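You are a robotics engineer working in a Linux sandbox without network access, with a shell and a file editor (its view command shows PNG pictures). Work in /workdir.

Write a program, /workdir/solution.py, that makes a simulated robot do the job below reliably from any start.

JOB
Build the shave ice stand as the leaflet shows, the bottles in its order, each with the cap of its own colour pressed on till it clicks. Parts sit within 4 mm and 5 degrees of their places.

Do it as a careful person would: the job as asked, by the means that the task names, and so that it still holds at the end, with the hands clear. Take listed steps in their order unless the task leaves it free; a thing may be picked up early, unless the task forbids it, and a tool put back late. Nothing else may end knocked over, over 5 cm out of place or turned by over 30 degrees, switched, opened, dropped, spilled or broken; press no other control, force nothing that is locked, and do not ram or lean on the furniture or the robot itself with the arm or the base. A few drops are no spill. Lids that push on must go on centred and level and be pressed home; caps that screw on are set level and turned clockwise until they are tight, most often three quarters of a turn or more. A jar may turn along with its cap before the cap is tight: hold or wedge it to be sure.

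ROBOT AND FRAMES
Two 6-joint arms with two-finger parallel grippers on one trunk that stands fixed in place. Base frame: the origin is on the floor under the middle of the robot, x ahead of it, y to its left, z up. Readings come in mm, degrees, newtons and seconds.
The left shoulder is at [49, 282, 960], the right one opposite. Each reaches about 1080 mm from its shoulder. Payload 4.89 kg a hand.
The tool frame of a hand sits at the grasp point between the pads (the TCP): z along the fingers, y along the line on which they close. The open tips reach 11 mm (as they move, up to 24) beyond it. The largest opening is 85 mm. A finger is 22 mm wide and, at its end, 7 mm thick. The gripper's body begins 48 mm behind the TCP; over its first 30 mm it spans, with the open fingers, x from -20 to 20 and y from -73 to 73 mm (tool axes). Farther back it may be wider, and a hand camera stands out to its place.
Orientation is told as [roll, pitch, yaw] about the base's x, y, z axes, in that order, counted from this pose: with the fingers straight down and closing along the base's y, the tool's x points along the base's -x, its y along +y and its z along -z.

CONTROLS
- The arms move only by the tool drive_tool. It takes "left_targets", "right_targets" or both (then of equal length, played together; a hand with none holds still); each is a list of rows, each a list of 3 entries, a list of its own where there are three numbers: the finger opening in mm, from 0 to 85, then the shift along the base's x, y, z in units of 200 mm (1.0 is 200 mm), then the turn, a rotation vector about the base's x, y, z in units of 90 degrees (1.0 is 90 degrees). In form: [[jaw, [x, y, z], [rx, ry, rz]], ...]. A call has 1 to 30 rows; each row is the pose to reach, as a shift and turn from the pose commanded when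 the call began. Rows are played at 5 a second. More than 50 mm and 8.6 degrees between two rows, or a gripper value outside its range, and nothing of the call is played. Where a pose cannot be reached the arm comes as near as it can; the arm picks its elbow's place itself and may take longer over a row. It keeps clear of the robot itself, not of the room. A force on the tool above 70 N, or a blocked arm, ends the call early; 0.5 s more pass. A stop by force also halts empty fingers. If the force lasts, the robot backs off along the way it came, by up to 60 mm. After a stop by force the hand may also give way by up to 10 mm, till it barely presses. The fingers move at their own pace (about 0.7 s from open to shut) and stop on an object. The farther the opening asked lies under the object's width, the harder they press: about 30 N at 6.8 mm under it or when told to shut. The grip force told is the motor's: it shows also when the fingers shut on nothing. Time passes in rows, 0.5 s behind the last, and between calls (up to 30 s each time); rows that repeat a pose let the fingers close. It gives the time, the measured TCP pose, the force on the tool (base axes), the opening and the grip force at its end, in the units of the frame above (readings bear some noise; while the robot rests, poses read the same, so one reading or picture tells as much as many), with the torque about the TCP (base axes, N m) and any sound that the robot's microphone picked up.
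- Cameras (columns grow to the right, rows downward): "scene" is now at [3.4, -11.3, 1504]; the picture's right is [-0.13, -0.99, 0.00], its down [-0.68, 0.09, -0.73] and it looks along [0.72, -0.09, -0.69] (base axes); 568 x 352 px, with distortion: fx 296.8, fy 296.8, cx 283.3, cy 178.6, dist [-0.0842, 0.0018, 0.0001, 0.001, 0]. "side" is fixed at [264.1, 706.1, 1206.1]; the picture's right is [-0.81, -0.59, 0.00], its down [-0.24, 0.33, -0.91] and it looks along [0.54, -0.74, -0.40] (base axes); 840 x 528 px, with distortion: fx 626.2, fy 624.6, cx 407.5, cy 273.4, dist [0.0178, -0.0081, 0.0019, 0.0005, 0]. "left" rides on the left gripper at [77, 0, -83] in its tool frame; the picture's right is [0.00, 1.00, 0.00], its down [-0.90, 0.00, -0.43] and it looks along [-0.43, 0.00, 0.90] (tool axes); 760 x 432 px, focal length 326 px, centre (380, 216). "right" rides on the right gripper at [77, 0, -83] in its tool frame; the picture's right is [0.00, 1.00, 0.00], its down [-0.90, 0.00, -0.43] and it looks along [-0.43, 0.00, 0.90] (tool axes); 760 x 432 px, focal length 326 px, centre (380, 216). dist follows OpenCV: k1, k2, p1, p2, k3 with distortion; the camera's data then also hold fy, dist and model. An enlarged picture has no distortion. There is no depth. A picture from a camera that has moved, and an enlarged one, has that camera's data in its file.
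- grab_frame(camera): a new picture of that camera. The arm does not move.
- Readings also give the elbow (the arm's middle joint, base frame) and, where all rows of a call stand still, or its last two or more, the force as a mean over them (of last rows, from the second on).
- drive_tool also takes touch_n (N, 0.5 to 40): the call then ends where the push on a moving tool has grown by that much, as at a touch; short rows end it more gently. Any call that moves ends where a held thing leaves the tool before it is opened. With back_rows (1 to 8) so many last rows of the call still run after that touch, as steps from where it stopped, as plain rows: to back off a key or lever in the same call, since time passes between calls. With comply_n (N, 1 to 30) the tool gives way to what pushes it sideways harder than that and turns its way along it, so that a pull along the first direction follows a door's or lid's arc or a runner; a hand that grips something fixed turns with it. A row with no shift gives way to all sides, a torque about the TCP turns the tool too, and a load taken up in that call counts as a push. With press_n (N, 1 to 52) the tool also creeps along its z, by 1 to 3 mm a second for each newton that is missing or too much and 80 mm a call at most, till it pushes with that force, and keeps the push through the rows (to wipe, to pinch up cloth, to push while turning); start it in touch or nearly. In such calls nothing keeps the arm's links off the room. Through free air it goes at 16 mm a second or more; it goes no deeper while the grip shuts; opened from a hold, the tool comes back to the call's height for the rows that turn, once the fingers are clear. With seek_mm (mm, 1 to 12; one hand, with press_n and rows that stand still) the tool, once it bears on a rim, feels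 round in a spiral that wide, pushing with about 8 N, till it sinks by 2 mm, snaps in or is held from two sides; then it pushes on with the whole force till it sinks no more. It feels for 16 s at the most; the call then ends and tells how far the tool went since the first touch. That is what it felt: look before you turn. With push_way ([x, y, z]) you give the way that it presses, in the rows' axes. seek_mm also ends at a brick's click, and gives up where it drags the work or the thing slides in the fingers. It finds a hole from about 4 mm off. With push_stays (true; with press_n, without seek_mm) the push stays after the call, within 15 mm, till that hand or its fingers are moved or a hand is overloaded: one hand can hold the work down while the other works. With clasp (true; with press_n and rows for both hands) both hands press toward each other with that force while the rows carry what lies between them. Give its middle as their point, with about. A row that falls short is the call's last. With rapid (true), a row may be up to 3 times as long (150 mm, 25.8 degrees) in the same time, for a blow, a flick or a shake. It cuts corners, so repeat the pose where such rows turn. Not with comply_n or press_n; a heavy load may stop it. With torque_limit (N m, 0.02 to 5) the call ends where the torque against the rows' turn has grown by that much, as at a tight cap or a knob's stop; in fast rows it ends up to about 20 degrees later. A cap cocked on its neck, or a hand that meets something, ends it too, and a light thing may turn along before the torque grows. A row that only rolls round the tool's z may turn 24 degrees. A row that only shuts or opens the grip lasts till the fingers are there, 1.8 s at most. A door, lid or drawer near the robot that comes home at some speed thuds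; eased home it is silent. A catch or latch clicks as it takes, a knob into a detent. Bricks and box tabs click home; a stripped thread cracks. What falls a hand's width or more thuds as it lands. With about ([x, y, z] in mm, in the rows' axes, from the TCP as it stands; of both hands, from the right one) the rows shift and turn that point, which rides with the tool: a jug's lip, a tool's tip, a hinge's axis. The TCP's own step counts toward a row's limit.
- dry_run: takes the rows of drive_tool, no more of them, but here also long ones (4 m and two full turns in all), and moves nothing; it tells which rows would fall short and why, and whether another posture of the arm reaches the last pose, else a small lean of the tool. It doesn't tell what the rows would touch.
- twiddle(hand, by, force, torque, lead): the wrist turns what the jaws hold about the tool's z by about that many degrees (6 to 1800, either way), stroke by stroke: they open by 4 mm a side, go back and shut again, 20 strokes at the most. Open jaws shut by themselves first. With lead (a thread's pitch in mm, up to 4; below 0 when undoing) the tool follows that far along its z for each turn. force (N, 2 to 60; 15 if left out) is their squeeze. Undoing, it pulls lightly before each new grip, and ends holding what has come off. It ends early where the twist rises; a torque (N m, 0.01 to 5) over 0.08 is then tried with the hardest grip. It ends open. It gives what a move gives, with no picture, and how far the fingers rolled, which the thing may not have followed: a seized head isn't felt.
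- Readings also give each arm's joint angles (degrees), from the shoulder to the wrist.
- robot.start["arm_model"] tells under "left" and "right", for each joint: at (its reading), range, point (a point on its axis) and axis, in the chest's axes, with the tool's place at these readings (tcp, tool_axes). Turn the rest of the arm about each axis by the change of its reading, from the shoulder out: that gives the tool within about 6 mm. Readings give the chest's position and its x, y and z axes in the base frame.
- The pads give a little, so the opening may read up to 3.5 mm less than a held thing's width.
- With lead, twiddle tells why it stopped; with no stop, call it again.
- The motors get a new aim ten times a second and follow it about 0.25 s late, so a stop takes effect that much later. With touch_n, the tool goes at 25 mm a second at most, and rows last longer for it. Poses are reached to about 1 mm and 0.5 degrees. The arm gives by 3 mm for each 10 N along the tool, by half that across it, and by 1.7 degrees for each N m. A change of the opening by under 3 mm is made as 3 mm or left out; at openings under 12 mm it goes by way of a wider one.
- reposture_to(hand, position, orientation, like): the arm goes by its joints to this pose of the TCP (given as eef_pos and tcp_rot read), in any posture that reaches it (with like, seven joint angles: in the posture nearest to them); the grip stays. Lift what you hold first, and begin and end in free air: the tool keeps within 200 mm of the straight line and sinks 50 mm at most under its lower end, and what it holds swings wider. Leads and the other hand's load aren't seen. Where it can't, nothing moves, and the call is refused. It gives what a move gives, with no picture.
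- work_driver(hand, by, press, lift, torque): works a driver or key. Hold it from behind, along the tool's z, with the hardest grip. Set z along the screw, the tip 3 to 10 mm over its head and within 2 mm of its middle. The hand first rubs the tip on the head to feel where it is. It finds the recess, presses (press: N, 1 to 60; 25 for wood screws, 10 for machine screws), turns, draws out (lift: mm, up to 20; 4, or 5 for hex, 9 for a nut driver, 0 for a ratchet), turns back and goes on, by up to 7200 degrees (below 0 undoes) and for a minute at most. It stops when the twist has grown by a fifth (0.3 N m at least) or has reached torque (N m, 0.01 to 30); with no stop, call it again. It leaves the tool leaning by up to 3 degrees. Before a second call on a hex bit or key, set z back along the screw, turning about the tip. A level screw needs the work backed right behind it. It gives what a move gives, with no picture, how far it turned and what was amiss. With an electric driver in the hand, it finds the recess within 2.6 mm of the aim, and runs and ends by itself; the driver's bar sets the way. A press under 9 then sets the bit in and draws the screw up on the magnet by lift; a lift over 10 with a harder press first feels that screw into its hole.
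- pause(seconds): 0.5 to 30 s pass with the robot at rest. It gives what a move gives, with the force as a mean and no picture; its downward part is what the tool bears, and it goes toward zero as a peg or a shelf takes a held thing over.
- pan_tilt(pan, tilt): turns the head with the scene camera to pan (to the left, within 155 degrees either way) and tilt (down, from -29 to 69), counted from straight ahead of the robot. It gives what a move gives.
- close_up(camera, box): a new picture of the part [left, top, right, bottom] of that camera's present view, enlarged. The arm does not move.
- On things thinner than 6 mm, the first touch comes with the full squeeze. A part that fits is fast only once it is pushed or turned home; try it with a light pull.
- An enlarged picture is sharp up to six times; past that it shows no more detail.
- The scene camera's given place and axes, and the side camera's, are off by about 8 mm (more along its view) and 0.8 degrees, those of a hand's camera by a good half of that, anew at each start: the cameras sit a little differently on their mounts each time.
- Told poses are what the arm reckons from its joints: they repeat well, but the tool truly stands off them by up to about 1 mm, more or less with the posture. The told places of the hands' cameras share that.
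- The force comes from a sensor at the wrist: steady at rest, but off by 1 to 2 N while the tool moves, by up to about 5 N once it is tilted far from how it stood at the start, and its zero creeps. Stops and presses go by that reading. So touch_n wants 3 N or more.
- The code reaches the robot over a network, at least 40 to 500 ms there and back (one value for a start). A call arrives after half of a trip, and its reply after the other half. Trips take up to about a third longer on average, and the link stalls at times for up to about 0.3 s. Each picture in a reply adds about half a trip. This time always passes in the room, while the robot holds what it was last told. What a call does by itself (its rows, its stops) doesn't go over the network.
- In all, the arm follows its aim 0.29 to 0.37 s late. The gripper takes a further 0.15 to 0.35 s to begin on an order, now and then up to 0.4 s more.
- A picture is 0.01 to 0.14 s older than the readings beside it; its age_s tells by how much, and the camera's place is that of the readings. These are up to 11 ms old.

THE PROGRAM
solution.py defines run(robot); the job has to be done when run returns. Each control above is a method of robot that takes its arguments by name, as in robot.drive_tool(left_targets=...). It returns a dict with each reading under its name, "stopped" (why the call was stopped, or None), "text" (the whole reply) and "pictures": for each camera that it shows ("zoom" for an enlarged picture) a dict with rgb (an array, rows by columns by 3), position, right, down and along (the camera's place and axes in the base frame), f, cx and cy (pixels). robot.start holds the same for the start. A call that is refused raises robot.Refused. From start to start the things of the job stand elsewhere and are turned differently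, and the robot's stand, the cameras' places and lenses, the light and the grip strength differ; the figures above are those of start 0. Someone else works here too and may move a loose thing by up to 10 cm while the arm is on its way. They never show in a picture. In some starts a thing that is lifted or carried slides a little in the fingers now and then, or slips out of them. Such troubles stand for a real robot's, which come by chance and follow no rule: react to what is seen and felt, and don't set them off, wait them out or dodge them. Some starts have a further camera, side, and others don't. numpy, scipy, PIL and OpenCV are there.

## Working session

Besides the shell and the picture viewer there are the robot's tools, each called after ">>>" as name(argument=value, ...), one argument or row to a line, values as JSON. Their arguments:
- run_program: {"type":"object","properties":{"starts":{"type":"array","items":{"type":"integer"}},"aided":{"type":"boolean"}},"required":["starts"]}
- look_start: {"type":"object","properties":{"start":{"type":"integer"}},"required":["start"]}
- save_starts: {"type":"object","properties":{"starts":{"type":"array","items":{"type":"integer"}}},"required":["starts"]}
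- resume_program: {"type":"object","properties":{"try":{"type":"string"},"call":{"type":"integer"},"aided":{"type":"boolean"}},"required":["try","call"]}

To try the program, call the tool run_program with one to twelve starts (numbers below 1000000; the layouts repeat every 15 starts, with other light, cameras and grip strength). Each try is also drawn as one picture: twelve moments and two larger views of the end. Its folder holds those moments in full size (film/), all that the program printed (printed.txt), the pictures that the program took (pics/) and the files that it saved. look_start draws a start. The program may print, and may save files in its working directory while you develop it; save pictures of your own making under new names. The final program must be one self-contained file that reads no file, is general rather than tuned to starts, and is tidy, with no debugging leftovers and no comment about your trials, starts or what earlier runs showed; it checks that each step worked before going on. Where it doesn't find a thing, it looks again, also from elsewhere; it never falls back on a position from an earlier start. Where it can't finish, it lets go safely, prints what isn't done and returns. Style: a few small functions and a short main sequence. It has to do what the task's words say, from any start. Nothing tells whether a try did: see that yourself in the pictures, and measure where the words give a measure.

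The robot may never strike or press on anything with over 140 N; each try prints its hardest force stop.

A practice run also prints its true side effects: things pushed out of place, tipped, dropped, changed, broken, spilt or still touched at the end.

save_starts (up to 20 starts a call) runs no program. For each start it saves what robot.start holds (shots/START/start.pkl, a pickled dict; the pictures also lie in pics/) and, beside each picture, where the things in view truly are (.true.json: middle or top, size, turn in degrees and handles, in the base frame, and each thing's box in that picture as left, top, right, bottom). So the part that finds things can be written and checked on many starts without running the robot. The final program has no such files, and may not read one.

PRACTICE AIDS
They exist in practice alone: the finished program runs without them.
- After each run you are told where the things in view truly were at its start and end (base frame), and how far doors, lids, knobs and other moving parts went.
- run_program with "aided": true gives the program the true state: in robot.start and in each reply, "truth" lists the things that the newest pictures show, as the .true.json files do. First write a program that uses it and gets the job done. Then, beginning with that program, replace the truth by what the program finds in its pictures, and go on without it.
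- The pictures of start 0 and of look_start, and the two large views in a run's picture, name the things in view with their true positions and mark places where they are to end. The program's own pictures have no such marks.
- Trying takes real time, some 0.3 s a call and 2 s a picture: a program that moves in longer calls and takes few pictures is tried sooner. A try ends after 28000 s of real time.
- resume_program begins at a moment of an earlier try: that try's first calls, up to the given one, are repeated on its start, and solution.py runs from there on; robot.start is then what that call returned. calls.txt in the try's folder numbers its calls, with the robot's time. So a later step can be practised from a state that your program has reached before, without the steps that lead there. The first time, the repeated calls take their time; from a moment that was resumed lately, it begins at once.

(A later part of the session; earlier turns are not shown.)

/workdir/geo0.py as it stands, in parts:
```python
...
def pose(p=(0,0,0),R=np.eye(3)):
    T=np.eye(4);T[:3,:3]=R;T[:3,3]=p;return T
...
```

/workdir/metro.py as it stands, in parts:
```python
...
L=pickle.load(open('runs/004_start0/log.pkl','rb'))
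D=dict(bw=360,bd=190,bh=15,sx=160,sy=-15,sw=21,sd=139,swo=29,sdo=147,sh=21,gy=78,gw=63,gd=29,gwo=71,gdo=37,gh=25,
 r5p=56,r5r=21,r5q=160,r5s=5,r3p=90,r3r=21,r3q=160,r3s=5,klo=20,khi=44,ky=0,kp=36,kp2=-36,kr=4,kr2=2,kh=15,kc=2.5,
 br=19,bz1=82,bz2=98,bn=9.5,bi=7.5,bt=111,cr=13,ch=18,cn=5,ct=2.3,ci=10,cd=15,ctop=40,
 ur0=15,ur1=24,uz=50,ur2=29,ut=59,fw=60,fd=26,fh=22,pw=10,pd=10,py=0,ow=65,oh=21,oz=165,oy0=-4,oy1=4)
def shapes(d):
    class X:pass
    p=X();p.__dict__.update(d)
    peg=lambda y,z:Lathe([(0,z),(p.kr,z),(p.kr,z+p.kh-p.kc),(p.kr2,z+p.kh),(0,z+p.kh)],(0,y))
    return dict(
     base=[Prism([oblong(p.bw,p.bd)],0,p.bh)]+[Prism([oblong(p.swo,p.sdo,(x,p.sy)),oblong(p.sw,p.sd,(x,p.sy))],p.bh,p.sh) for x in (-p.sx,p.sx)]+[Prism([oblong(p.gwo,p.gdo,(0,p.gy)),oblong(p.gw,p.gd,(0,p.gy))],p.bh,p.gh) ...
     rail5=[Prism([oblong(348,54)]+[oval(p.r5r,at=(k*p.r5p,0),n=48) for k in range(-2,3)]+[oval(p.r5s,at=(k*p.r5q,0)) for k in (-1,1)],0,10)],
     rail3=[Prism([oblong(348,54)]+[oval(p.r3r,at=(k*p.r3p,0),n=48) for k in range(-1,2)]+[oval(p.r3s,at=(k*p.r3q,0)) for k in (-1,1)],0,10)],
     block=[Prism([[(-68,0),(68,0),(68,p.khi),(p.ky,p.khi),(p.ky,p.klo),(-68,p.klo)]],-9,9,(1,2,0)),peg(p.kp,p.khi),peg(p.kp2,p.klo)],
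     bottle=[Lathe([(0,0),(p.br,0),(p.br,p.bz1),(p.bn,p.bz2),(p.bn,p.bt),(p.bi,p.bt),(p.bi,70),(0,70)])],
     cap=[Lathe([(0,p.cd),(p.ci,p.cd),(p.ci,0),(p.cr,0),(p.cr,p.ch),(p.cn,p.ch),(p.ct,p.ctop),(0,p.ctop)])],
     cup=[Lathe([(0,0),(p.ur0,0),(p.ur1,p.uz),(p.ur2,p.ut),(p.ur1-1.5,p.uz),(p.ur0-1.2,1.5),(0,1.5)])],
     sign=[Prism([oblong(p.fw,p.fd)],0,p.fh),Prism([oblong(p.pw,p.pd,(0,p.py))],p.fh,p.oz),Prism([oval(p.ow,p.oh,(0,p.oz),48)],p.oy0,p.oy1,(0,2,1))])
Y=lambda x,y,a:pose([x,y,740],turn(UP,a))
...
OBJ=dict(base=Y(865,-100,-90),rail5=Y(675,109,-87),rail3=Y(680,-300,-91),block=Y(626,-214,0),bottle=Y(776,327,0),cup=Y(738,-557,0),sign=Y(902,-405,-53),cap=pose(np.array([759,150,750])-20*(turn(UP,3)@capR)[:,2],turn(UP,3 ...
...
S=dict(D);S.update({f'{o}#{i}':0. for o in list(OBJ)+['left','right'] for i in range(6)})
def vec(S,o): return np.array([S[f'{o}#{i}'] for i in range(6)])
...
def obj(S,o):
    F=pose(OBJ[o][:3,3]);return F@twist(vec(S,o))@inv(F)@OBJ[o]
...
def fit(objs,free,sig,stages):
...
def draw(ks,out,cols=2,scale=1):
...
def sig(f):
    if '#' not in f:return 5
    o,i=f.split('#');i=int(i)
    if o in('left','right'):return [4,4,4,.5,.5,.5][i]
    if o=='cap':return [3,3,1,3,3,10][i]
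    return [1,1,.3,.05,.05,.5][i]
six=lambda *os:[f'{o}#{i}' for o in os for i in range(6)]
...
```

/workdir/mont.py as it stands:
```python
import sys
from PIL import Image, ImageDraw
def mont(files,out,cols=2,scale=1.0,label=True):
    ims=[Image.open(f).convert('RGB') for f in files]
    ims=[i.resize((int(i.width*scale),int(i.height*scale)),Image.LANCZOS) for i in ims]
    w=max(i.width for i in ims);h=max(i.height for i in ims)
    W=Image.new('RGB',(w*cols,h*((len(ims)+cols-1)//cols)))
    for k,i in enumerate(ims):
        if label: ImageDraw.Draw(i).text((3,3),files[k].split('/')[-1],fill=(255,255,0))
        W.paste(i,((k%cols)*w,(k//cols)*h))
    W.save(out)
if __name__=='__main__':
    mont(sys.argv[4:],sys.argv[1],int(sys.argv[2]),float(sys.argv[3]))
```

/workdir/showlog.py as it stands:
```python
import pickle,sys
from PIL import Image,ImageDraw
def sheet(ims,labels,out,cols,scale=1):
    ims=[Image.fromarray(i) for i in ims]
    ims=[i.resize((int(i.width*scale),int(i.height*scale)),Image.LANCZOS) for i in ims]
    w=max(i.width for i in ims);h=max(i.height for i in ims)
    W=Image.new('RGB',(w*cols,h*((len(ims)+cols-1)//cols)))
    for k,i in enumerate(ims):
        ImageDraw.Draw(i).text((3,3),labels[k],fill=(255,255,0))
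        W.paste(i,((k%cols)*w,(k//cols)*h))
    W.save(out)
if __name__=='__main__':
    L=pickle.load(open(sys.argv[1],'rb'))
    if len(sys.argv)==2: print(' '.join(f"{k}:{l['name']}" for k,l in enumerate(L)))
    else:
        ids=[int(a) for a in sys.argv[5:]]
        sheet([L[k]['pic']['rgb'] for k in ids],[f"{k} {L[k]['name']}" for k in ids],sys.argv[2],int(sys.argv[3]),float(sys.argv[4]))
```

View /workdir/v/a.png

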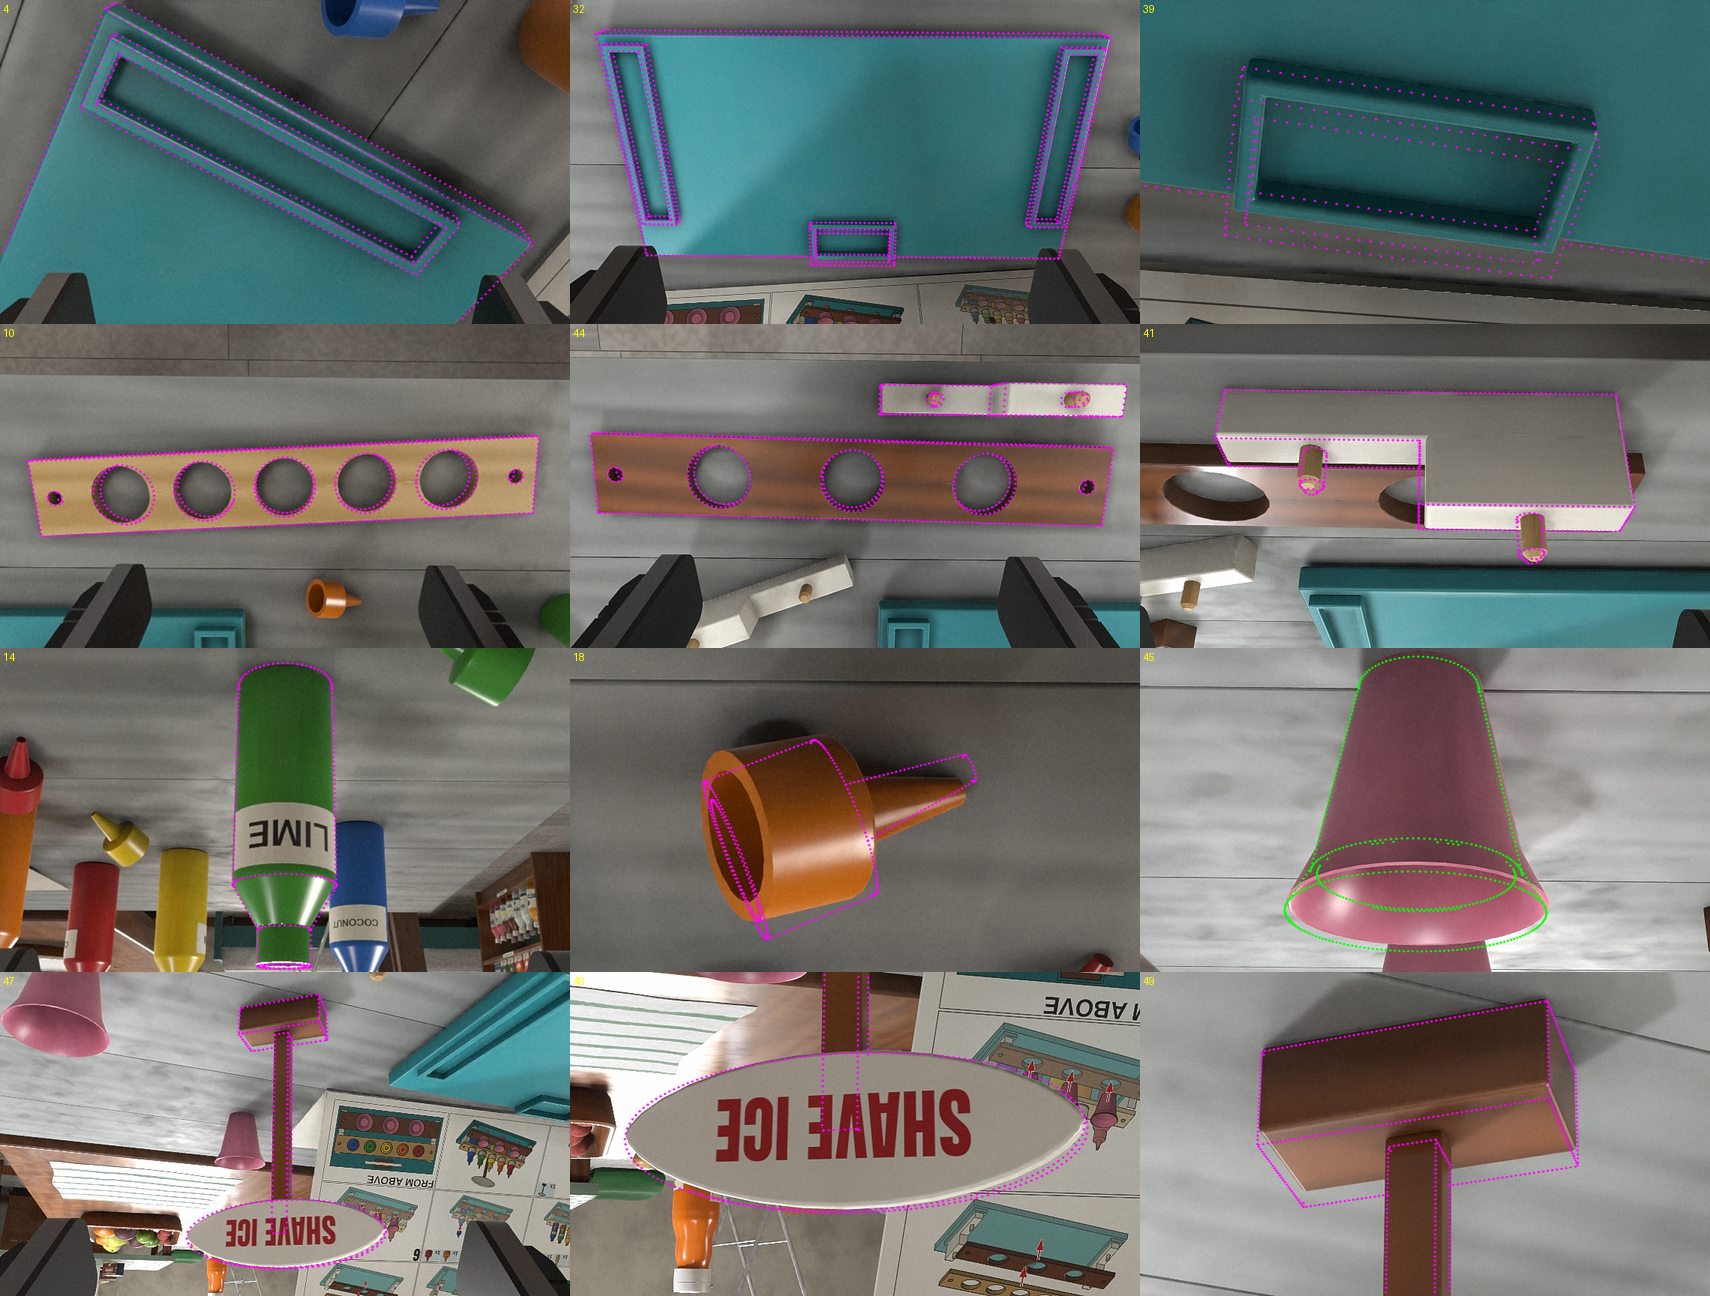

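```bash
cd /workdir; cat > m2.py <<'E'
import metro
from metro import *
S.update(pickle.load(open('S.pkl','rb')))
S.update(gy=73,ky=2,fh=19,oh=20,oz=166);D.update(gy=73,ky=2,fh=19,oh=20,oz=166)
S['cap#5']=8;S['cap#0']=2
dims=[k for k in D if k not in('bw','bd')]
fit(['cap'],six('cap'),sig,[8,6,4,2])
fit(list(OBJ),six('left','right',*OBJ),sig,[4,3])
fit(list(OBJ),six('left','right',*OBJ)+dims,sig,[4,3,3,2,2,1.5,1,1,.7])
for o in ['left','right',*OBJ]:print(o,vec(S,o))
print({k:round(float(S[k]),2) for k in D})
print(np.degrees(np.arccos(obj(S,'cap')[2,2])))
pickle.dump(S,open('S2.pkl','wb'))
draw([4,39,11,41,42,14,16,18,19,45,48,51],'v/a.png',3,.75)
E
time python3 m2.py
```

```text
8 rms 1.278 support 0.72
6 rms 0.56 support 0.86
4 rms 0.419 support 0.85
2 rms 0.325 support 0.77
4 rms 0.605 support 0.76
3 rms 0.528 support 0.71
4 rms 0.406 support 0.79
3 rms 0.34 support 0.77
3 rms 0.337 support 0.77
2 rms 0.279 support 0.74
2 rms 0.278 support 0.74
1.5 rms 0.245 support 0.71
1 rms 0.198 support 0.66
1 rms 0.198 support 0.66
0.7 rms 0.168 support 0.64
left [-0.01 -4.16  3.56 -0.53  0.11 -0.37]
right [ 0.71  0.27 10.01 -0.24  0.12 -0.45]
base [-0.03 -0.46  2.14  0.09  0.18  0.01]
rail5 [-0.51 -0.02 -0.57  0.01  0.03  0.22]
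rail3 [-0.15 -0.34  0.14  0.03  0.03 -0.05]
block [-0.15 -0.27  0.08 -0.    0.01 -0.43]
bottle [ 0.02 -0.16  0.55 -0.   -0.03 -0.  ]
cup [-0.35 -0.04 -0.83  0.    0.02  0.02]
sign [-0.17 -0.37 -0.72  0.02  0.04 -0.09]
cap [ -6.47   0.48   0.01   0.16  -0.39 -20.49]
{'bw': 360.0, 'bd': 190.0, 'bh': 13.46, 'sx': 160.48, 'sy': -15.08, 'sw': 19.63, 'sd': 138.18, 'swo': 28.5, 'sdo': 146.95, 'sh': 20.47, 'gy': 72.95, 'gw': 61.76, 'gd': 31.27, 'gwo': 69.16, 'gdo': 31.26, 'gh': 20.87, 'r5p': 57.09, 'r5r': 20.23, 'r5q': 160.13, 'r5s': 4.84, 'r3p': 90.08, 'r3r': 21.76, 'r3q': 160.16, 'r3s': 4.83, 'klo': 18.65, 'khi': 43.93, 'ky': 1.89, 'kp': 37.09, 'kp2': -37.32, 'kr': 3.97, 'kr2': 2.18, 'kh': 14.55, 'kc': 2.01, 'br': 19.12, 'bz1': 78.14, 'bz2': 97.16, 'bn': 9.52, 'bi': 7.4, 'bt': 109.89, 'cr': 12.97, 'ch': 16.85, 'cn': 6.45, 'ct': 2.22, 'ci': 10.0, 'cd': 12.39, 'ctop': 40.05, 'ur0': 15.15, 'ur1': 22.81, 'uz': 41.85, 'ur2': 28.76, 'ut': 58.74, 'fw': 59.76, 'fd': 25.46, 'fh': 19.17, 'pw': 11.83, 'pd': 7.16, 'py': 0.02, 'ow': 60.99, 'oh': 20.8, 'oz': 165.25, 'oy0': -3.89, 'oy1': 3.55}
113.78837449715652
real	0m29.883s
user	0m32.738s
sys	0m0.907s
```

View /workdir/v/a.png

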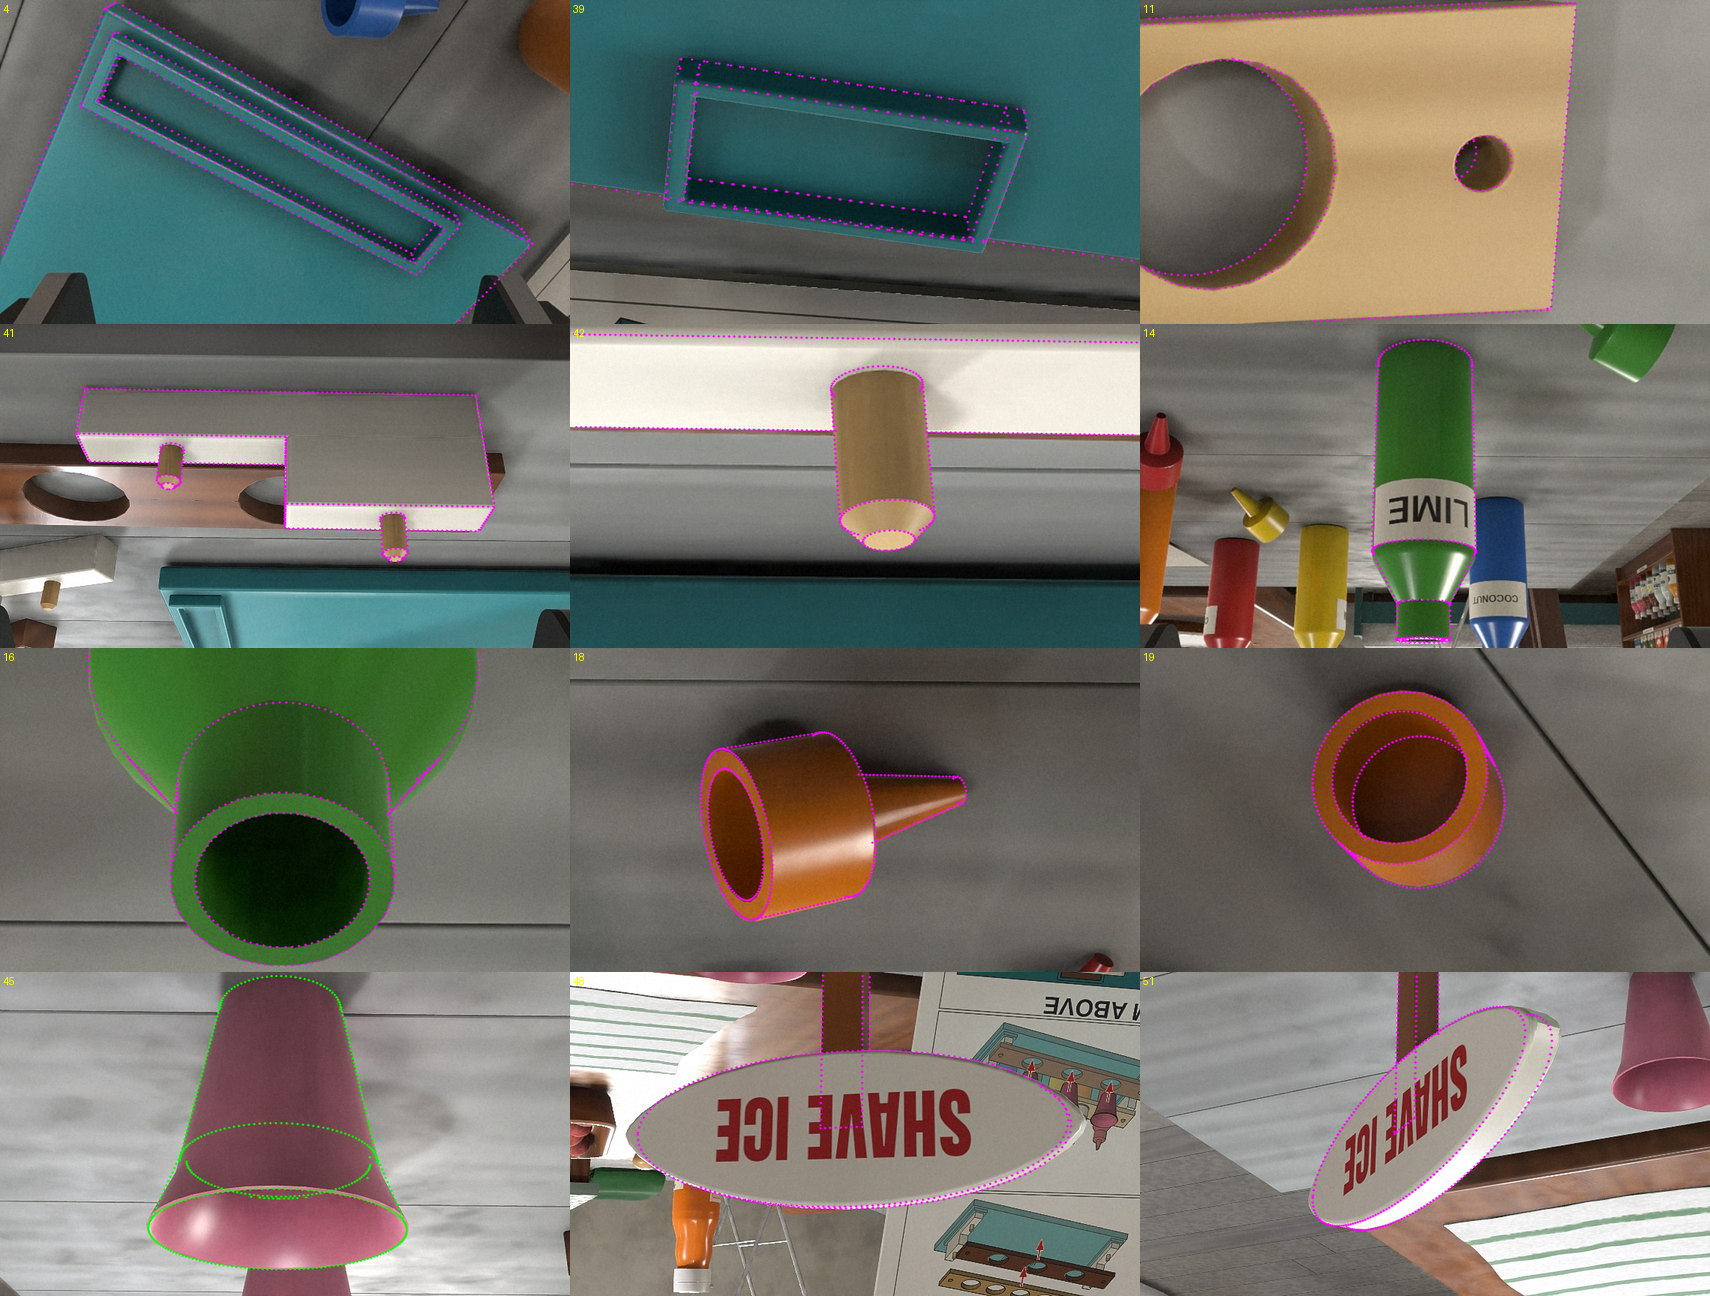

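```bash
cd /workdir; sed -i 's/base=\[Prism(\[oblong(p.bw,p.bd)\],0,p.bh)\]/base=[Prism([oblong(p.bw,p.bd)],p.b0,p.bh)]/; s/^D=dict(bw/D=dict(b0=2,op=1.2,bw/; s/Prism(\[oval(p.ow,p.oh,(0,p.oz),48)\]/Prism([np.c_[oval(p.ow,1,n=48)[:,0],p.oz+p.oh*np.sign(oval(1,1,n=48)[:,1])*np.abs(oval(1,1,n=48)[:,1])**p.op]]/; s/p.fh,p.oz),Prism/p.fh,p.oz-p.oh),Prism/' metro.py; cat > m3.py <<'E'
from metro import *
S.update(pickle.load(open('S2.pkl','rb')))
u=dict(b0=2,bh=15.7,sh=22.7,gh=25,gy=76,gw=62,gd=28,gwo=70,gdo=36,bz1=82,ow=65,op=1.25,cn=5)
S.update(u);D.update(u);S['base#2']=0
dims=[k for k in D if k not in('bw','bd')]
def sg(f): return .02 if f in('base#2',) else sig(f)
fit(list(OBJ),six('left','right',*OBJ)+dims,sg,[2,1.5,1.5,1,1,.7])
for o in ['left','right',*OBJ]:print(o,vec(S,o))
print({k:round(float(S[k]),2) for k in D})
pickle.dump(S,open('S3.pkl','wb'))
draw([5,39,16,48,41,34],'v/a.png',3,.75)
E
time python3 m3.py
```

```text
2 rms 0.282 support 0.74
1.5 rms 0.243 support 0.7
1.5 rms 0.243 support 0.7
1 rms 0.197 support 0.66
1 rms 0.197 support 0.66
0.7 rms 0.166 support 0.63
left [-0.05 -4.17  3.52 -0.54  0.11 -0.34]
right [ 0.85  0.06 10.05 -0.29  0.1  -0.46]
base [-0.1  -0.45  0.    0.07  0.19 -0.01]
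rail5 [-0.45 -0.07 -0.51  0.01  0.03  0.2 ]
rail3 [-0.12 -0.28  0.08  0.02  0.03 -0.04]
block [-0.17 -0.21  0.08 -0.   -0.   -0.43]
bottle [ 0.02 -0.28  0.44 -0.02 -0.01  0.01]
cup [-0.36  0.02 -0.83 -0.    0.01 -0.  ]
sign [-0.14 -0.34 -0.59  0.    0.   -0.09]
cap [ -6.45   0.45   0.09   0.15  -0.24 -20.57]
{'b0': 3.02, 'op': 1.24, 'bw': 360.0, 'bd': 190.0, 'bh': 15.76, 'sx': 160.4, 'sy': -15.04, 'sw': 19.6, 'sd': 138.2, 'swo': 28.49, 'sdo': 146.87, 'sh': 22.76, 'gy': 73.08, 'gw': 61.52, 'gd': 31.18, 'gwo': 68.95, 'gdo': 31.22, 'gh': 26.26, 'r5p': 57.09, 'r5r': 20.23, 'r5q': 160.13, 'r5s': 4.84, 'r3p': 90.1, 'r3r': 21.76, 'r3q': 160.19, 'r3s': 4.82, 'klo': 18.62, 'khi': 43.92, 'ky': 1.89, 'kp': 37.1, 'kp2': -37.3, 'kr': 3.97, 'kr2': 2.19, 'kh': 14.55, 'kc': 2.02, 'br': 18.98, 'bz1': 80.73, 'bz2': 97.33, 'bn': 9.53, 'bi': 7.4, 'bt': 110.04, 'cr': 12.97, 'ch': 16.84, 'cn': 6.45, 'ct': 2.22, 'ci': 10.0, 'cd': 12.45, 'ctop': 40.04, 'ur0': 15.14, 'ur1': 22.47, 'uz': 39.96, 'ur2': 28.76, 'ut': 58.71, 'fw': 59.77, 'fd': 25.45, 'fh': 19.17, 'pw': 11.81, 'pd': 7.18, 'py': -0.0, 'ow': 64.83, 'oh': 20.93, 'oz': 165.11, 'oy0': -3.73, 'oy1': 3.7}
real	0m18.209s
user	0m19.918s
sys	0m0.727s
```

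View /workdir/v/a.png

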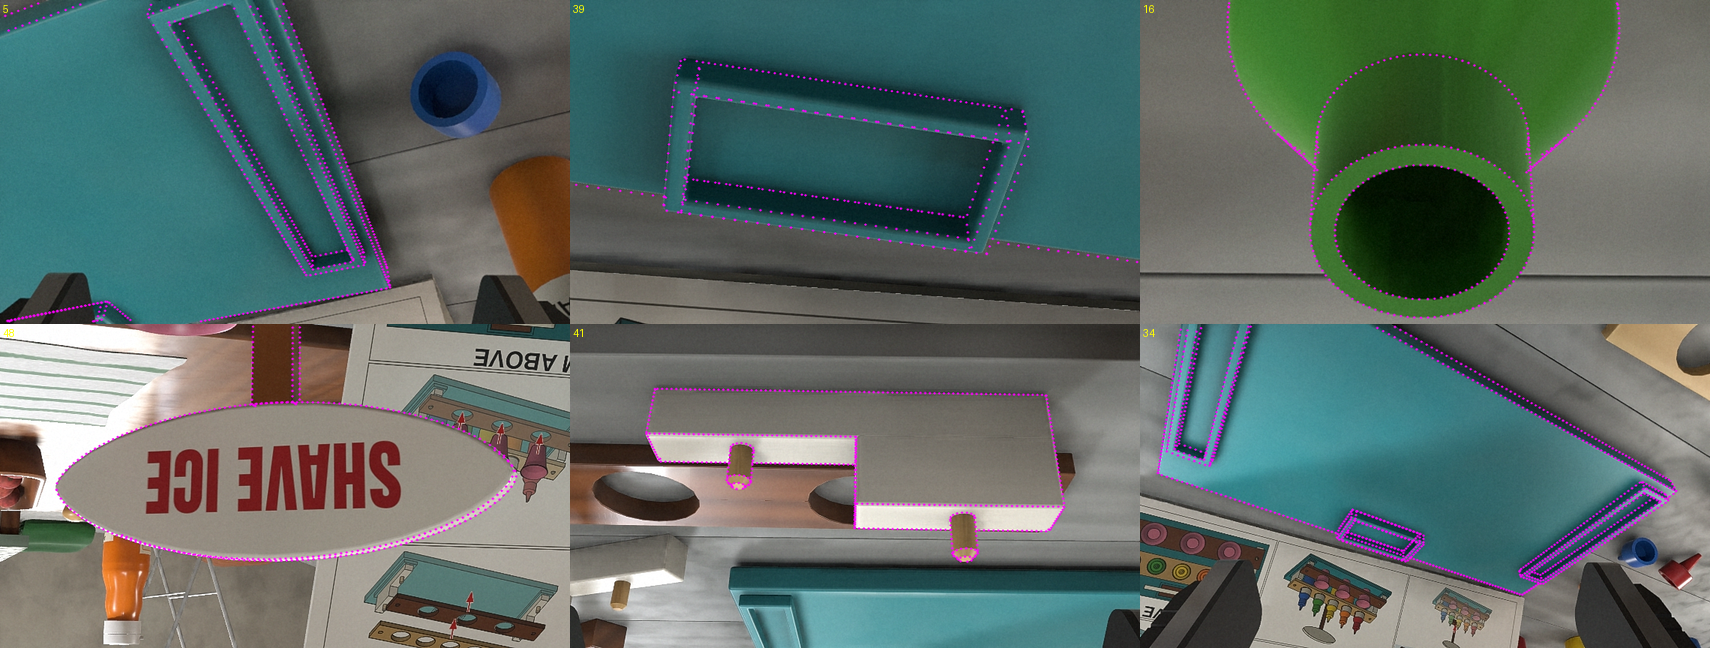

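```bash
cd /workdir; mkdir -p src; cat > src/a_geometry.py <<'E'
"""Builds the shave ice stand: end blocks, rails, bottles, caps, cups and sign, in the leaflet's order.

Each part has a small 3D model. Pictures give its pose (colour first, then its edges), a planner
picks an arm and a grip that suit both the place where it lies and its seat, and every move is
checked by eye or by touch. Lengths are in mm, angles in degrees, poses are 4 x 4 matrices.
"""
import itertools
from dataclasses import dataclass, field
from functools import lru_cache

import cv2
import numpy as np
from numpy.linalg import inv, norm
from scipy.optimize import linear_sum_assignment
from scipy.sparse.csgraph import dijkstra
from scipy.spatial.transform import Rotation

X, Y, Z = np.eye(3)
TABLE = 740.0
SIDE = {"left": 1, "right": -1}


class Setback(Exception):
    """A step did not work; the part is looked for and tried again."""


# ---------------------------------------------------------------- poses

def shift(offset):
    offset = np.asarray(offset, float)
    poses = np.tile(np.eye(4), offset.shape[:-1] + (1, 1))
    poses[..., :3, 3] = offset
    return poses


def turn(axis, angle=1.0):
    vector = np.multiply.outer(angle, np.asarray(axis, float))
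    poses = shift(np.zeros_like(vector))
    poses[..., :3, :3] = Rotation.from_rotvec(vector, degrees=True).as_matrix()
    return poses


def frame(x, y, z, origin):
    return np.vstack([np.column_stack([x, y, z, origin]), [0, 0, 0, 1]])


def twist(six):
    return shift(six[:3]) @ turn(six[3:])


def moved(pose, points):
    return points @ np.swapaxes(pose[..., :3, :3], -1, -2) + (pose[:3, 3] if pose.ndim == 2 else pose[..., None, :3, 3])


def unit(vector):
    return vector / np.maximum(norm(vector, axis=-1, keepdims=True), 1e-9)


def difference(start, end):
    """The shift and the rotation vector, in base axes, that lead from one pose to another."""
    rotation = Rotation.from_matrix(end[:3, :3] @ start[:3, :3].T)
    return end[:3, 3] - start[:3, 3], rotation.as_rotvec(degrees=True)


def stepped(pose, offset, rotation):
    return shift(pose[:3, 3] + offset) @ turn(rotation) @ shift(-pose[:3, 3]) @ pose


def angle_between(a, b):
    return np.degrees(np.arccos(np.clip(np.sum(unit(a) * unit(b), axis=-1), -1, 1)))


# ---------------------------------------------------------------- solids

def oval(rx, ry, at=(0, 0), power=1.0, count=32):
    a = np.arange(count) * 2 * np.pi / count
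    return np.c_[rx * np.cos(a), ry * np.sign(np.sin(a)) * np.abs(np.sin(a)) ** power] + at


def oblong(width, depth, at=(0, 0)):
    return np.array([[-width, -depth], [width, -depth], [width, depth], [-width, depth]]) / 2 + at


def level(ring, z):
    return np.c_[ring, np.full(len(ring), z)]


def sides(ring):
    return np.stack([ring, np.roll(ring, -1, axis=0)], axis=1)


class Outline:
    """Signed distance to a flat figure with holes, from a table."""
    STEP = 0.25

    def __init__(self, rings):
        corners = np.vstack(rings)
        self.low, self.high = corners.min(0) - 5, corners.max(0) + 5
        inside = np.zeros(((self.high - self.low) / self.STEP + 2).astype(int)[::-1], np.uint8)
        cv2.fillPoly(inside, [np.int32((ring - self.low) / self.STEP * 16) for ring in rings], 1, shift=4)
        outer, inner = (cv2.distanceTransform(mask, cv2.DIST_L2, 5) for mask in (1 - inside, inside))
        self.table = (outer - inner + inside) * self.STEP

    def distance(self, points):
        near = np.clip(points, self.low, self.high)
        cell = ((near - self.low) / self.STEP + 0.5).astype(int)
        return self.table[cell[..., 1], cell[..., 0]] + norm(points - near, axis=-1)


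class Prism:
    """A flat figure (outer ring first, then holes) drawn out along the last of the given axes."""

    def __init__(self, rings, low, high, axes=(0, 1, 2), colour=None):
        self.rings = [np.array(ring, float) for ring in rings]
        self.low, self.high, self.axes, self.colour = low, high, list(axes), colour
        self.outline = Outline(self.rings)
        self.hulls = [np.vstack([level(self.rings[0], low), level(self.rings[0], high)])[:, np.argsort(axes)]]

    def distance(self, points):
        points = points[..., self.axes]
        across = self.outline.distance(points[..., :2])
        along = np.maximum(self.low - points[..., 2], points[..., 2] - self.high)
        return np.hypot(np.maximum(across, 0), np.maximum(along, 0)) + np.minimum(np.maximum(across, along), 0)

    def edges(self, eye):
        found = []
        for ring in self.rings:
            bottom, top = level(ring, self.low), level(ring, self.high)
            found += [sides(bottom), sides(top)] + [np.stack([bottom, top], axis=1)] * (len(ring) == 4)
        return np.vstack(found)[..., np.argsort(self.axes)]


class Lathe:
    """A round solid about an upright axis; its profile is a list of (radius, height)."""

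    def __init__(self, profile, at=(0, 0), colour=None):
        self.profile, self.at, self.colour = np.array(profile, float), np.array(at, float), colour
        self.outline = Outline([np.vstack([self.profile, self.profile[::-1] * [-1, 1]])])
        self.walls = [(a, b) for a, b in zip(self.profile, self.profile[1:]) if b[1] > a[1]]
        self.hulls = [np.vstack([level(oval(r, r, at, count=16), z) for r, z in wall]) for wall in self.walls]

    def distance(self, points):
        return self.outline.distance(np.stack([norm(points[..., :2] - self.at, axis=-1), points[..., 2]], -1))

    def edges(self, eye):
        """The circles of the profile and the lines where the walls turn away from the eye."""
        found = [sides(level(oval(r, r, self.at, count=48), z)) for r, z in self.profile if r > 0]
        dx, dy = eye[:2] - self.at
        for (r0, z0), (r1, z1) in self.walls:
            cosine = (r0 + (r1 - r0) * (eye[2] - z0) / (z1 - z0)) / np.hypot(dx, dy)
            for sign in (-1, 1) if abs(cosine) < 1 else ():
                a = np.arctan2(dy, dx) + sign * np.arccos(cosine)
                found.append([[[*(self.at + r * np.array([np.cos(a), np.sin(a)])), z] for r, z in ((r0, z0), (r1, z1))]])
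        return np.vstack(found)


def spread(edges, spacing):
    """Evenly spaced points on a set of edges, with the edges' directions there."""
    lengths = norm(edges[:, 1] - edges[:, 0], axis=1)
    ends = np.cumsum(lengths)
    stops = np.arange(spacing / 2, ends[-1], spacing)
    index = np.searchsorted(ends, stops)
    ways = unit(edges[index, 1] - edges[index, 0])
    return edges[index, 1] - ways * (ends[index] - stops)[:, None], ways
E
cat > src/c_arm.py <<'E'


# ---------------------------------------------------------------- the arms as models

UPPER_ARM, FOREARM, WRIST_SIDE, WRIST_STEP, TOOL_LENGTH = 425.0, 392.0, 134.0, 100.0, 242.0
JOINT_LOW = np.array([-110, -80, 16, -40, 25, -172])
JOINT_HIGH = np.array([110, 108, 150, 250, 155, 172])
FINGERS_DOWN = np.diag([-1.0, 1.0, -1.0, 1.0])
CAMERA_ON_TOOL = frame(Y, [-0.9028, 0, -0.43], [-0.43, 0, 0.9028], [76.5, 0, -84])


def shoulder(hand):
    return np.array([60.0, 420.0 * SIDE[hand], 960.0])


def arm_plane(heading):
    ahead = np.cos(heading) * X + np.sin(heading) * Y
    return ahead, np.cross(Z, ahead)


def forward(hand, joints):
    """Tool poses for joint angles, and the corner points of the links from the shoulder to the wrist."""
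    side, q = SIDE[hand], np.moveaxis(np.radians(joints), -1, 0)[..., None]
    ahead, across = arm_plane(-side * q[0])
    lean = lambda a: ahead * np.sin(a) + Z * np.cos(a)
    pitch, swing, roll = q[1] + q[2] - q[3], side * (q[4] - np.pi / 2), -side * q[5]
    step = lean(pitch + np.pi / 2)
    z = across * np.sin(swing) - lean(pitch) * np.cos(swing)
    x = -step * np.cos(roll) - np.cross(z, step) * np.sin(roll)
    elbow = shoulder(hand) + UPPER_ARM * lean(q[1])
    wrist = elbow + FOREARM * lean(q[1] + q[2])
    inward = -side * across
    centre = wrist + WRIST_SIDE * inward + WRIST_STEP * step
    poses = shift(centre + TOOL_LENGTH * z)
    poses[..., :3, :3] = np.stack([x, np.cross(z, x), z], -1)
    links = [shoulder(hand) + 138 * inward, elbow + 138 * inward, elbow, wrist, wrist - 12 * inward,
             wrist + WRIST_SIDE * inward, centre - (WRIST_STEP + 15) * step, centre, centre - 15 * z, centre + 90 * z]
    return poses, np.stack(links, -2)


def inverse(hand, poses):
    """Joint angles for tool poses, elbow up; NaN where the pose is out of the working range."""
    side, x, z = SIDE[hand], poses[..., :3, 0], poses[..., :3, 2]
    dot = lambda a, b: np.sum(a * b, axis=-1)
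    centre = poses[..., :3, 3] - TOOL_LENGTH * z - shoulder(hand)
    with np.errstate(invalid="ignore"):
        heading = np.arctan2(centre[..., 1], centre[..., 0]) + np.arcsin(side * WRIST_SIDE / norm(centre[..., :2], axis=-1))
        ahead, across = arm_plane(heading[..., None])
        pitch = np.arctan2(-dot(z, ahead), -z[..., 2])
        out, up = dot(centre, ahead) - WRIST_STEP * np.cos(pitch), centre[..., 2] + WRIST_STEP * np.sin(pitch)
        bend = np.arccos((out ** 2 + up ** 2 - UPPER_ARM ** 2 - FOREARM ** 2) / (2 * UPPER_ARM * FOREARM))
        lift = np.arctan2(out, up) - np.arctan2(FOREARM * np.sin(bend), UPPER_ARM + FOREARM * np.cos(bend))
        back = Z * np.sin(pitch[..., None]) - ahead * np.cos(pitch[..., None])
        roll = np.arctan2(dot(x, np.cross(z, back)), dot(x, back))
        joints = np.degrees(np.stack([-side * heading, lift, bend, lift + bend - pitch,
                                      np.pi / 2 + side * np.arcsin(dot(z, across)), -side * roll], -1))
    return np.where(((joints >= JOINT_LOW) & (joints <= JOINT_HIGH)).all(-1, keepdims=True), joints, np.nan)


def fingertips(jaw):
    """How far the finger ends reach beyond the TCP at this opening."""
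    return 0.95 * np.sqrt(57.15 ** 2 - (jaw / 2 - 5) ** 2) - 30


def chain(start, end, radius, count):
    return np.c_[np.linspace(start, end, count), np.full(count, radius)]


@lru_cache(maxsize=None)
def hand_balls(jaw):
    """Balls (x, y, z, radius) in the tool frame that fill the gripper and its camera."""
    pad, tip = jaw / 2, fingertips(jaw)
    swing = 0.6 - np.arcsin((pad - 5) / 57.15)
    knuckle = (30.6 + 31.7 * np.cos(swing), -83 + 31.7 * np.sin(swing))
    quarter = np.vstack([
        chain((10.5, pad + 0.5, tip - 0.5), (10.5, pad + 6.5, tip - 0.5), 0.5, 2),
        chain((7.5, pad + 3.5, tip - 3.5), (7.5, pad + 3.5, tip - 35), 3.5, 7),
        chain((2.5, pad + 3.5, tip - 3.5), (2.5, pad + 3.5, tip - 10), 3.5, 2),
        chain((5, pad + 9.5, tip - 9), (5, pad + 9.5, tip - 34), 4.5, 5),
        chain((7, pad + 8, tip - 45), (7, pad + 25, tip - 51), 8.5, 3),
        chain((12.5, pad + 8, tip - 45), (12.5, 13, -77), 8, 6),
        chain((10, pad + 25, tip - 51), (10, *knuckle), 9.5, 4),
        chain((10, 24, -106), (26, 12, -106), 15, 2)])
    body = [chain((0, -12, -68), (0, 12, -68), 20, 3), chain((0, -26, -88), (0, 26, -88), 22, 3),
            chain((0, 0, -130), (0, 0, -150), 42, 2), chain((84, 0, -97), (84, 0, -97), 26, 1),
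            chain((45, 0, -122), (65, 0, -110), 12, 2), chain((-46, 0, -88), (-46, 0, -112), 23, 2)]
    return np.vstack([quarter * [sx, sy, 1, 1] for sx in (-1, 1) for sy in (-1, 1)] + body)


LINKS = [(0, 1, 64, 7), (1, 2, 70, 3), (2, 3, 52, 12), (4, 5, 50, 5), (6, 7, 50, 4), (8, 9, 49, 4)]


def robot_balls(hand, joints, jaw, load=np.zeros((0, 4))):
    """Centres (poses x balls x 3) and radii of the balls that fill an arm, its hand and its load."""
    poses, links = forward(hand, joints)
    carried = np.vstack([hand_balls(round(jaw)), load])
    centres = [np.linspace(links[..., a, :], links[..., b, :], count, axis=-2) for a, b, _, count in LINKS]
    radii = [np.full(count, radius) for _, _, radius, count in LINKS]
    return np.concatenate(centres + [moved(poses, carried[:, :3])], -2), np.concatenate(radii + [carried[:, 3]])
E
cat > t1.py <<'E'
exec(open('src/a_geometry.py').read()+open('src/c_arm.py').read())
import pickle
from showlog import sheet
L=pickle.load(open('runs/004_start0/log.pkl','rb'))
ims=[]
def ov(p,hand,T,w,du=(0,0),sc=1):
    q=inverse(hand,T);c,r=robot_balls(hand,q,w)
    d=(c-p['position'])@np.array([p['right'],p['down'],p['along']]).T
    im=p['rgb'].copy();im=np.uint8(255*(im/255)**.6)
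    for a,b in zip(d,r):
        if a[2]>100: cv2.circle(im,tuple(np.int32((a[:2]/a[2]*p['f']+[p['cx'],p['cy']]+du)*8)),int(b/a[2]*p['f']*8),(0,255,0),1,cv2.LINE_AA,3)
    return im
for k in [21,25,29,30]:
    l=L[k];ims.append(ov(l['pic'],'left',l['tool'],l['width'],(19,-14)))
sheet(ims,['']*9,'v/a.png',2,.9)
E
python3 t1.py
```

```text
(no output)
```

View /workdir/v/a.png

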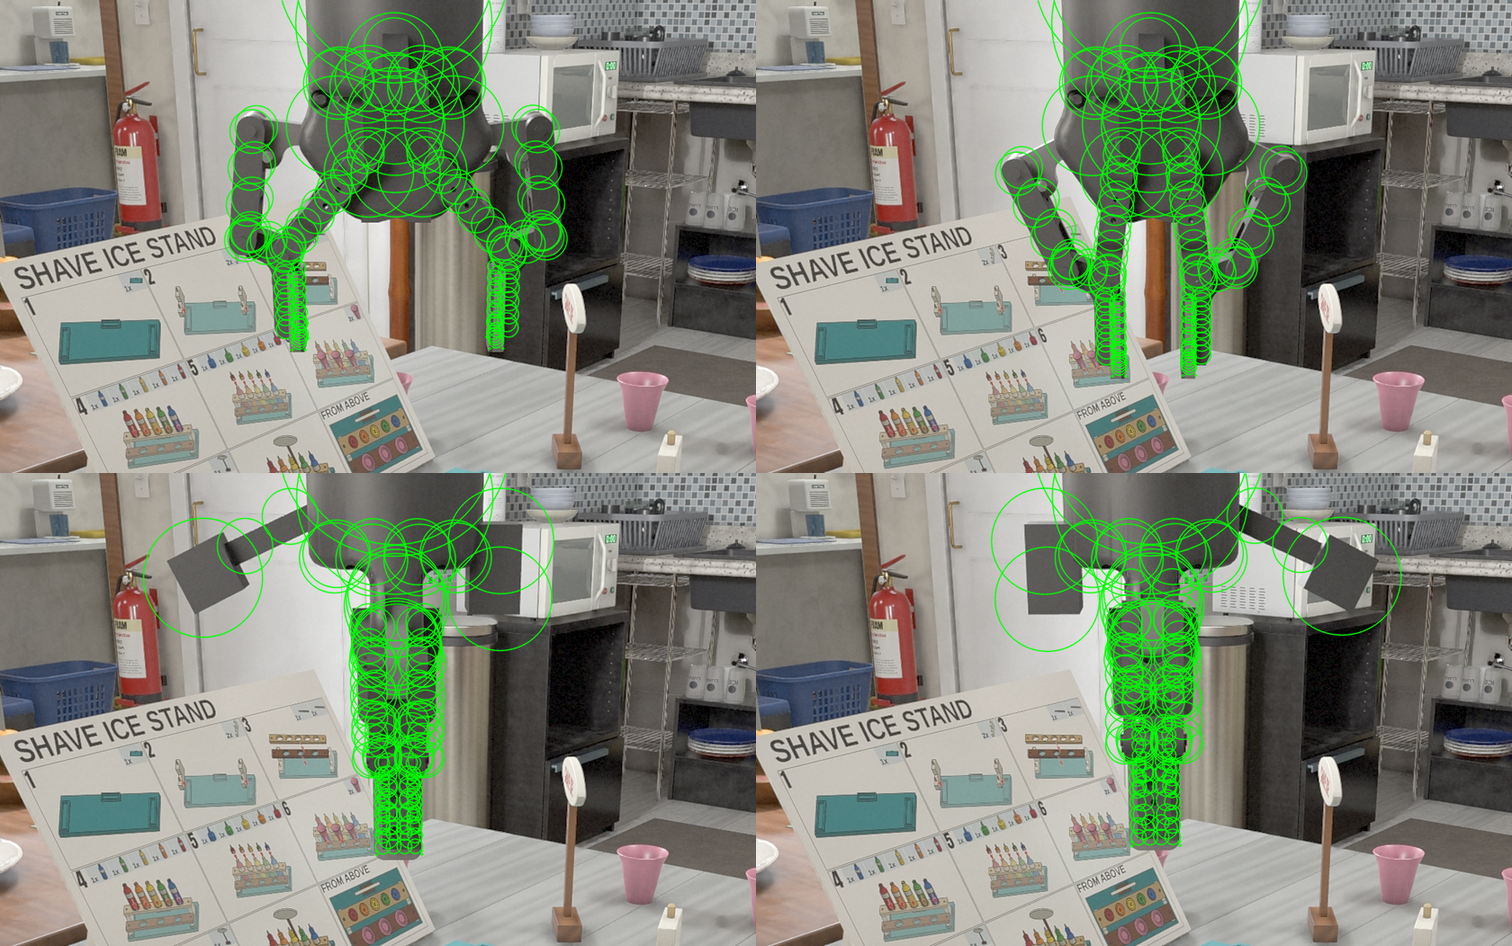

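```bash
cd /workdir; sed -i 's/chain((84, 0, -97), (84, 0, -97), 26, 1)/chain((82, 0, -95), (82, 0, -95), 25, 1)/; s/chain((-46, 0, -88), (-46, 0, -112), 23, 2)/chain((-44, 0, -92), (-44, 0, -114), 22, 2)/' src/c_arm.py; cat > t2.py <<'E'
import numpy as np,cv2,glob
from showlog import sheet
from PIL import Image
outs=[];ims=[]
for s in range(1,13):
    fs=sorted(glob.glob(f'runs/003_start{s}/pics/*zoom.png'))
    A=[np.array(Image.open(f).convert('RGB')).astype(np.float32) for f in fs[1:]]
    if s<=6: ims.append(np.uint8(A[1]))
    px=np.vstack([cv2.GaussianBlur(a,(0,0),.8)[40:330].reshape(-1,3) for a in A])
    sat=1-px.min(1)/np.maximum(px.max(1),1);g=np.median(px[sat<.25]/px[sat<.25].mean(1,keepdims=True),0)
    print(s,g.round(3),np.median(px[sat<.25]).round(),end=' | ')
    hsv=cv2.cvtColor((px/g)[None].astype(np.float32),cv2.COLOR_RGB2HSV)[0]
    H=np.histogram2d(hsv[:,1],(hsv[:,0]+60)%360,bins=[100,360],range=[[0,1],[0,360]])[0]
    outs.append(H)
def show(H,k): 
    im=cv2.resize(np.uint8(np.clip(np.log1p(H)*k,0,255))[::-1],None,fx=4,fy=4,interpolation=0);im=cv2.applyColorMap(im,cv2.COLORMAP_INFERNO)[...,::-1].copy()
    for h in range(0,360,20): cv2.putText(im,str((h-60)%360),(h*4,395),0,.4,(255,255,255));im[380:385,h*4]=255
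    for s in range(1,10): im[s*40,::8]=160
    return im
sheet([show(sum(outs),30)],[''],'v/a.png',1)
sheet(ims,['']*6,'v/b.png',3)
E
python3 t2.py; python3 mont.py v/c.png 3 0.66 shots/1/pics/000_side.png shots/3/pics/000_side.png shots/10/pics/000_side.png
```

```text
1 [1.069 1.018 0.912] 101.0 | 2 [1.034 0.999 0.966] 135.0 | 3 [1.052 1.013 0.935] 108.0 | 4 [1.001 1.014 0.984] 110.0 | 5 [1.033 1.009 0.956] 110.0 | 6 [1.019 1.022 0.957] 130.0 | 7 [1.038 1.006 0.954] 118.0 | 8 [1.032 0.998 0.969] 135.0 | 9 [1.061 1.006 0.933] 98.0 | 10 [1.034 1.011 0.954] 109.0 | 11 [1.046 1.02  0.931] 111.0 | 12 [1.045 0.999 0.954] 105.0 | 
```

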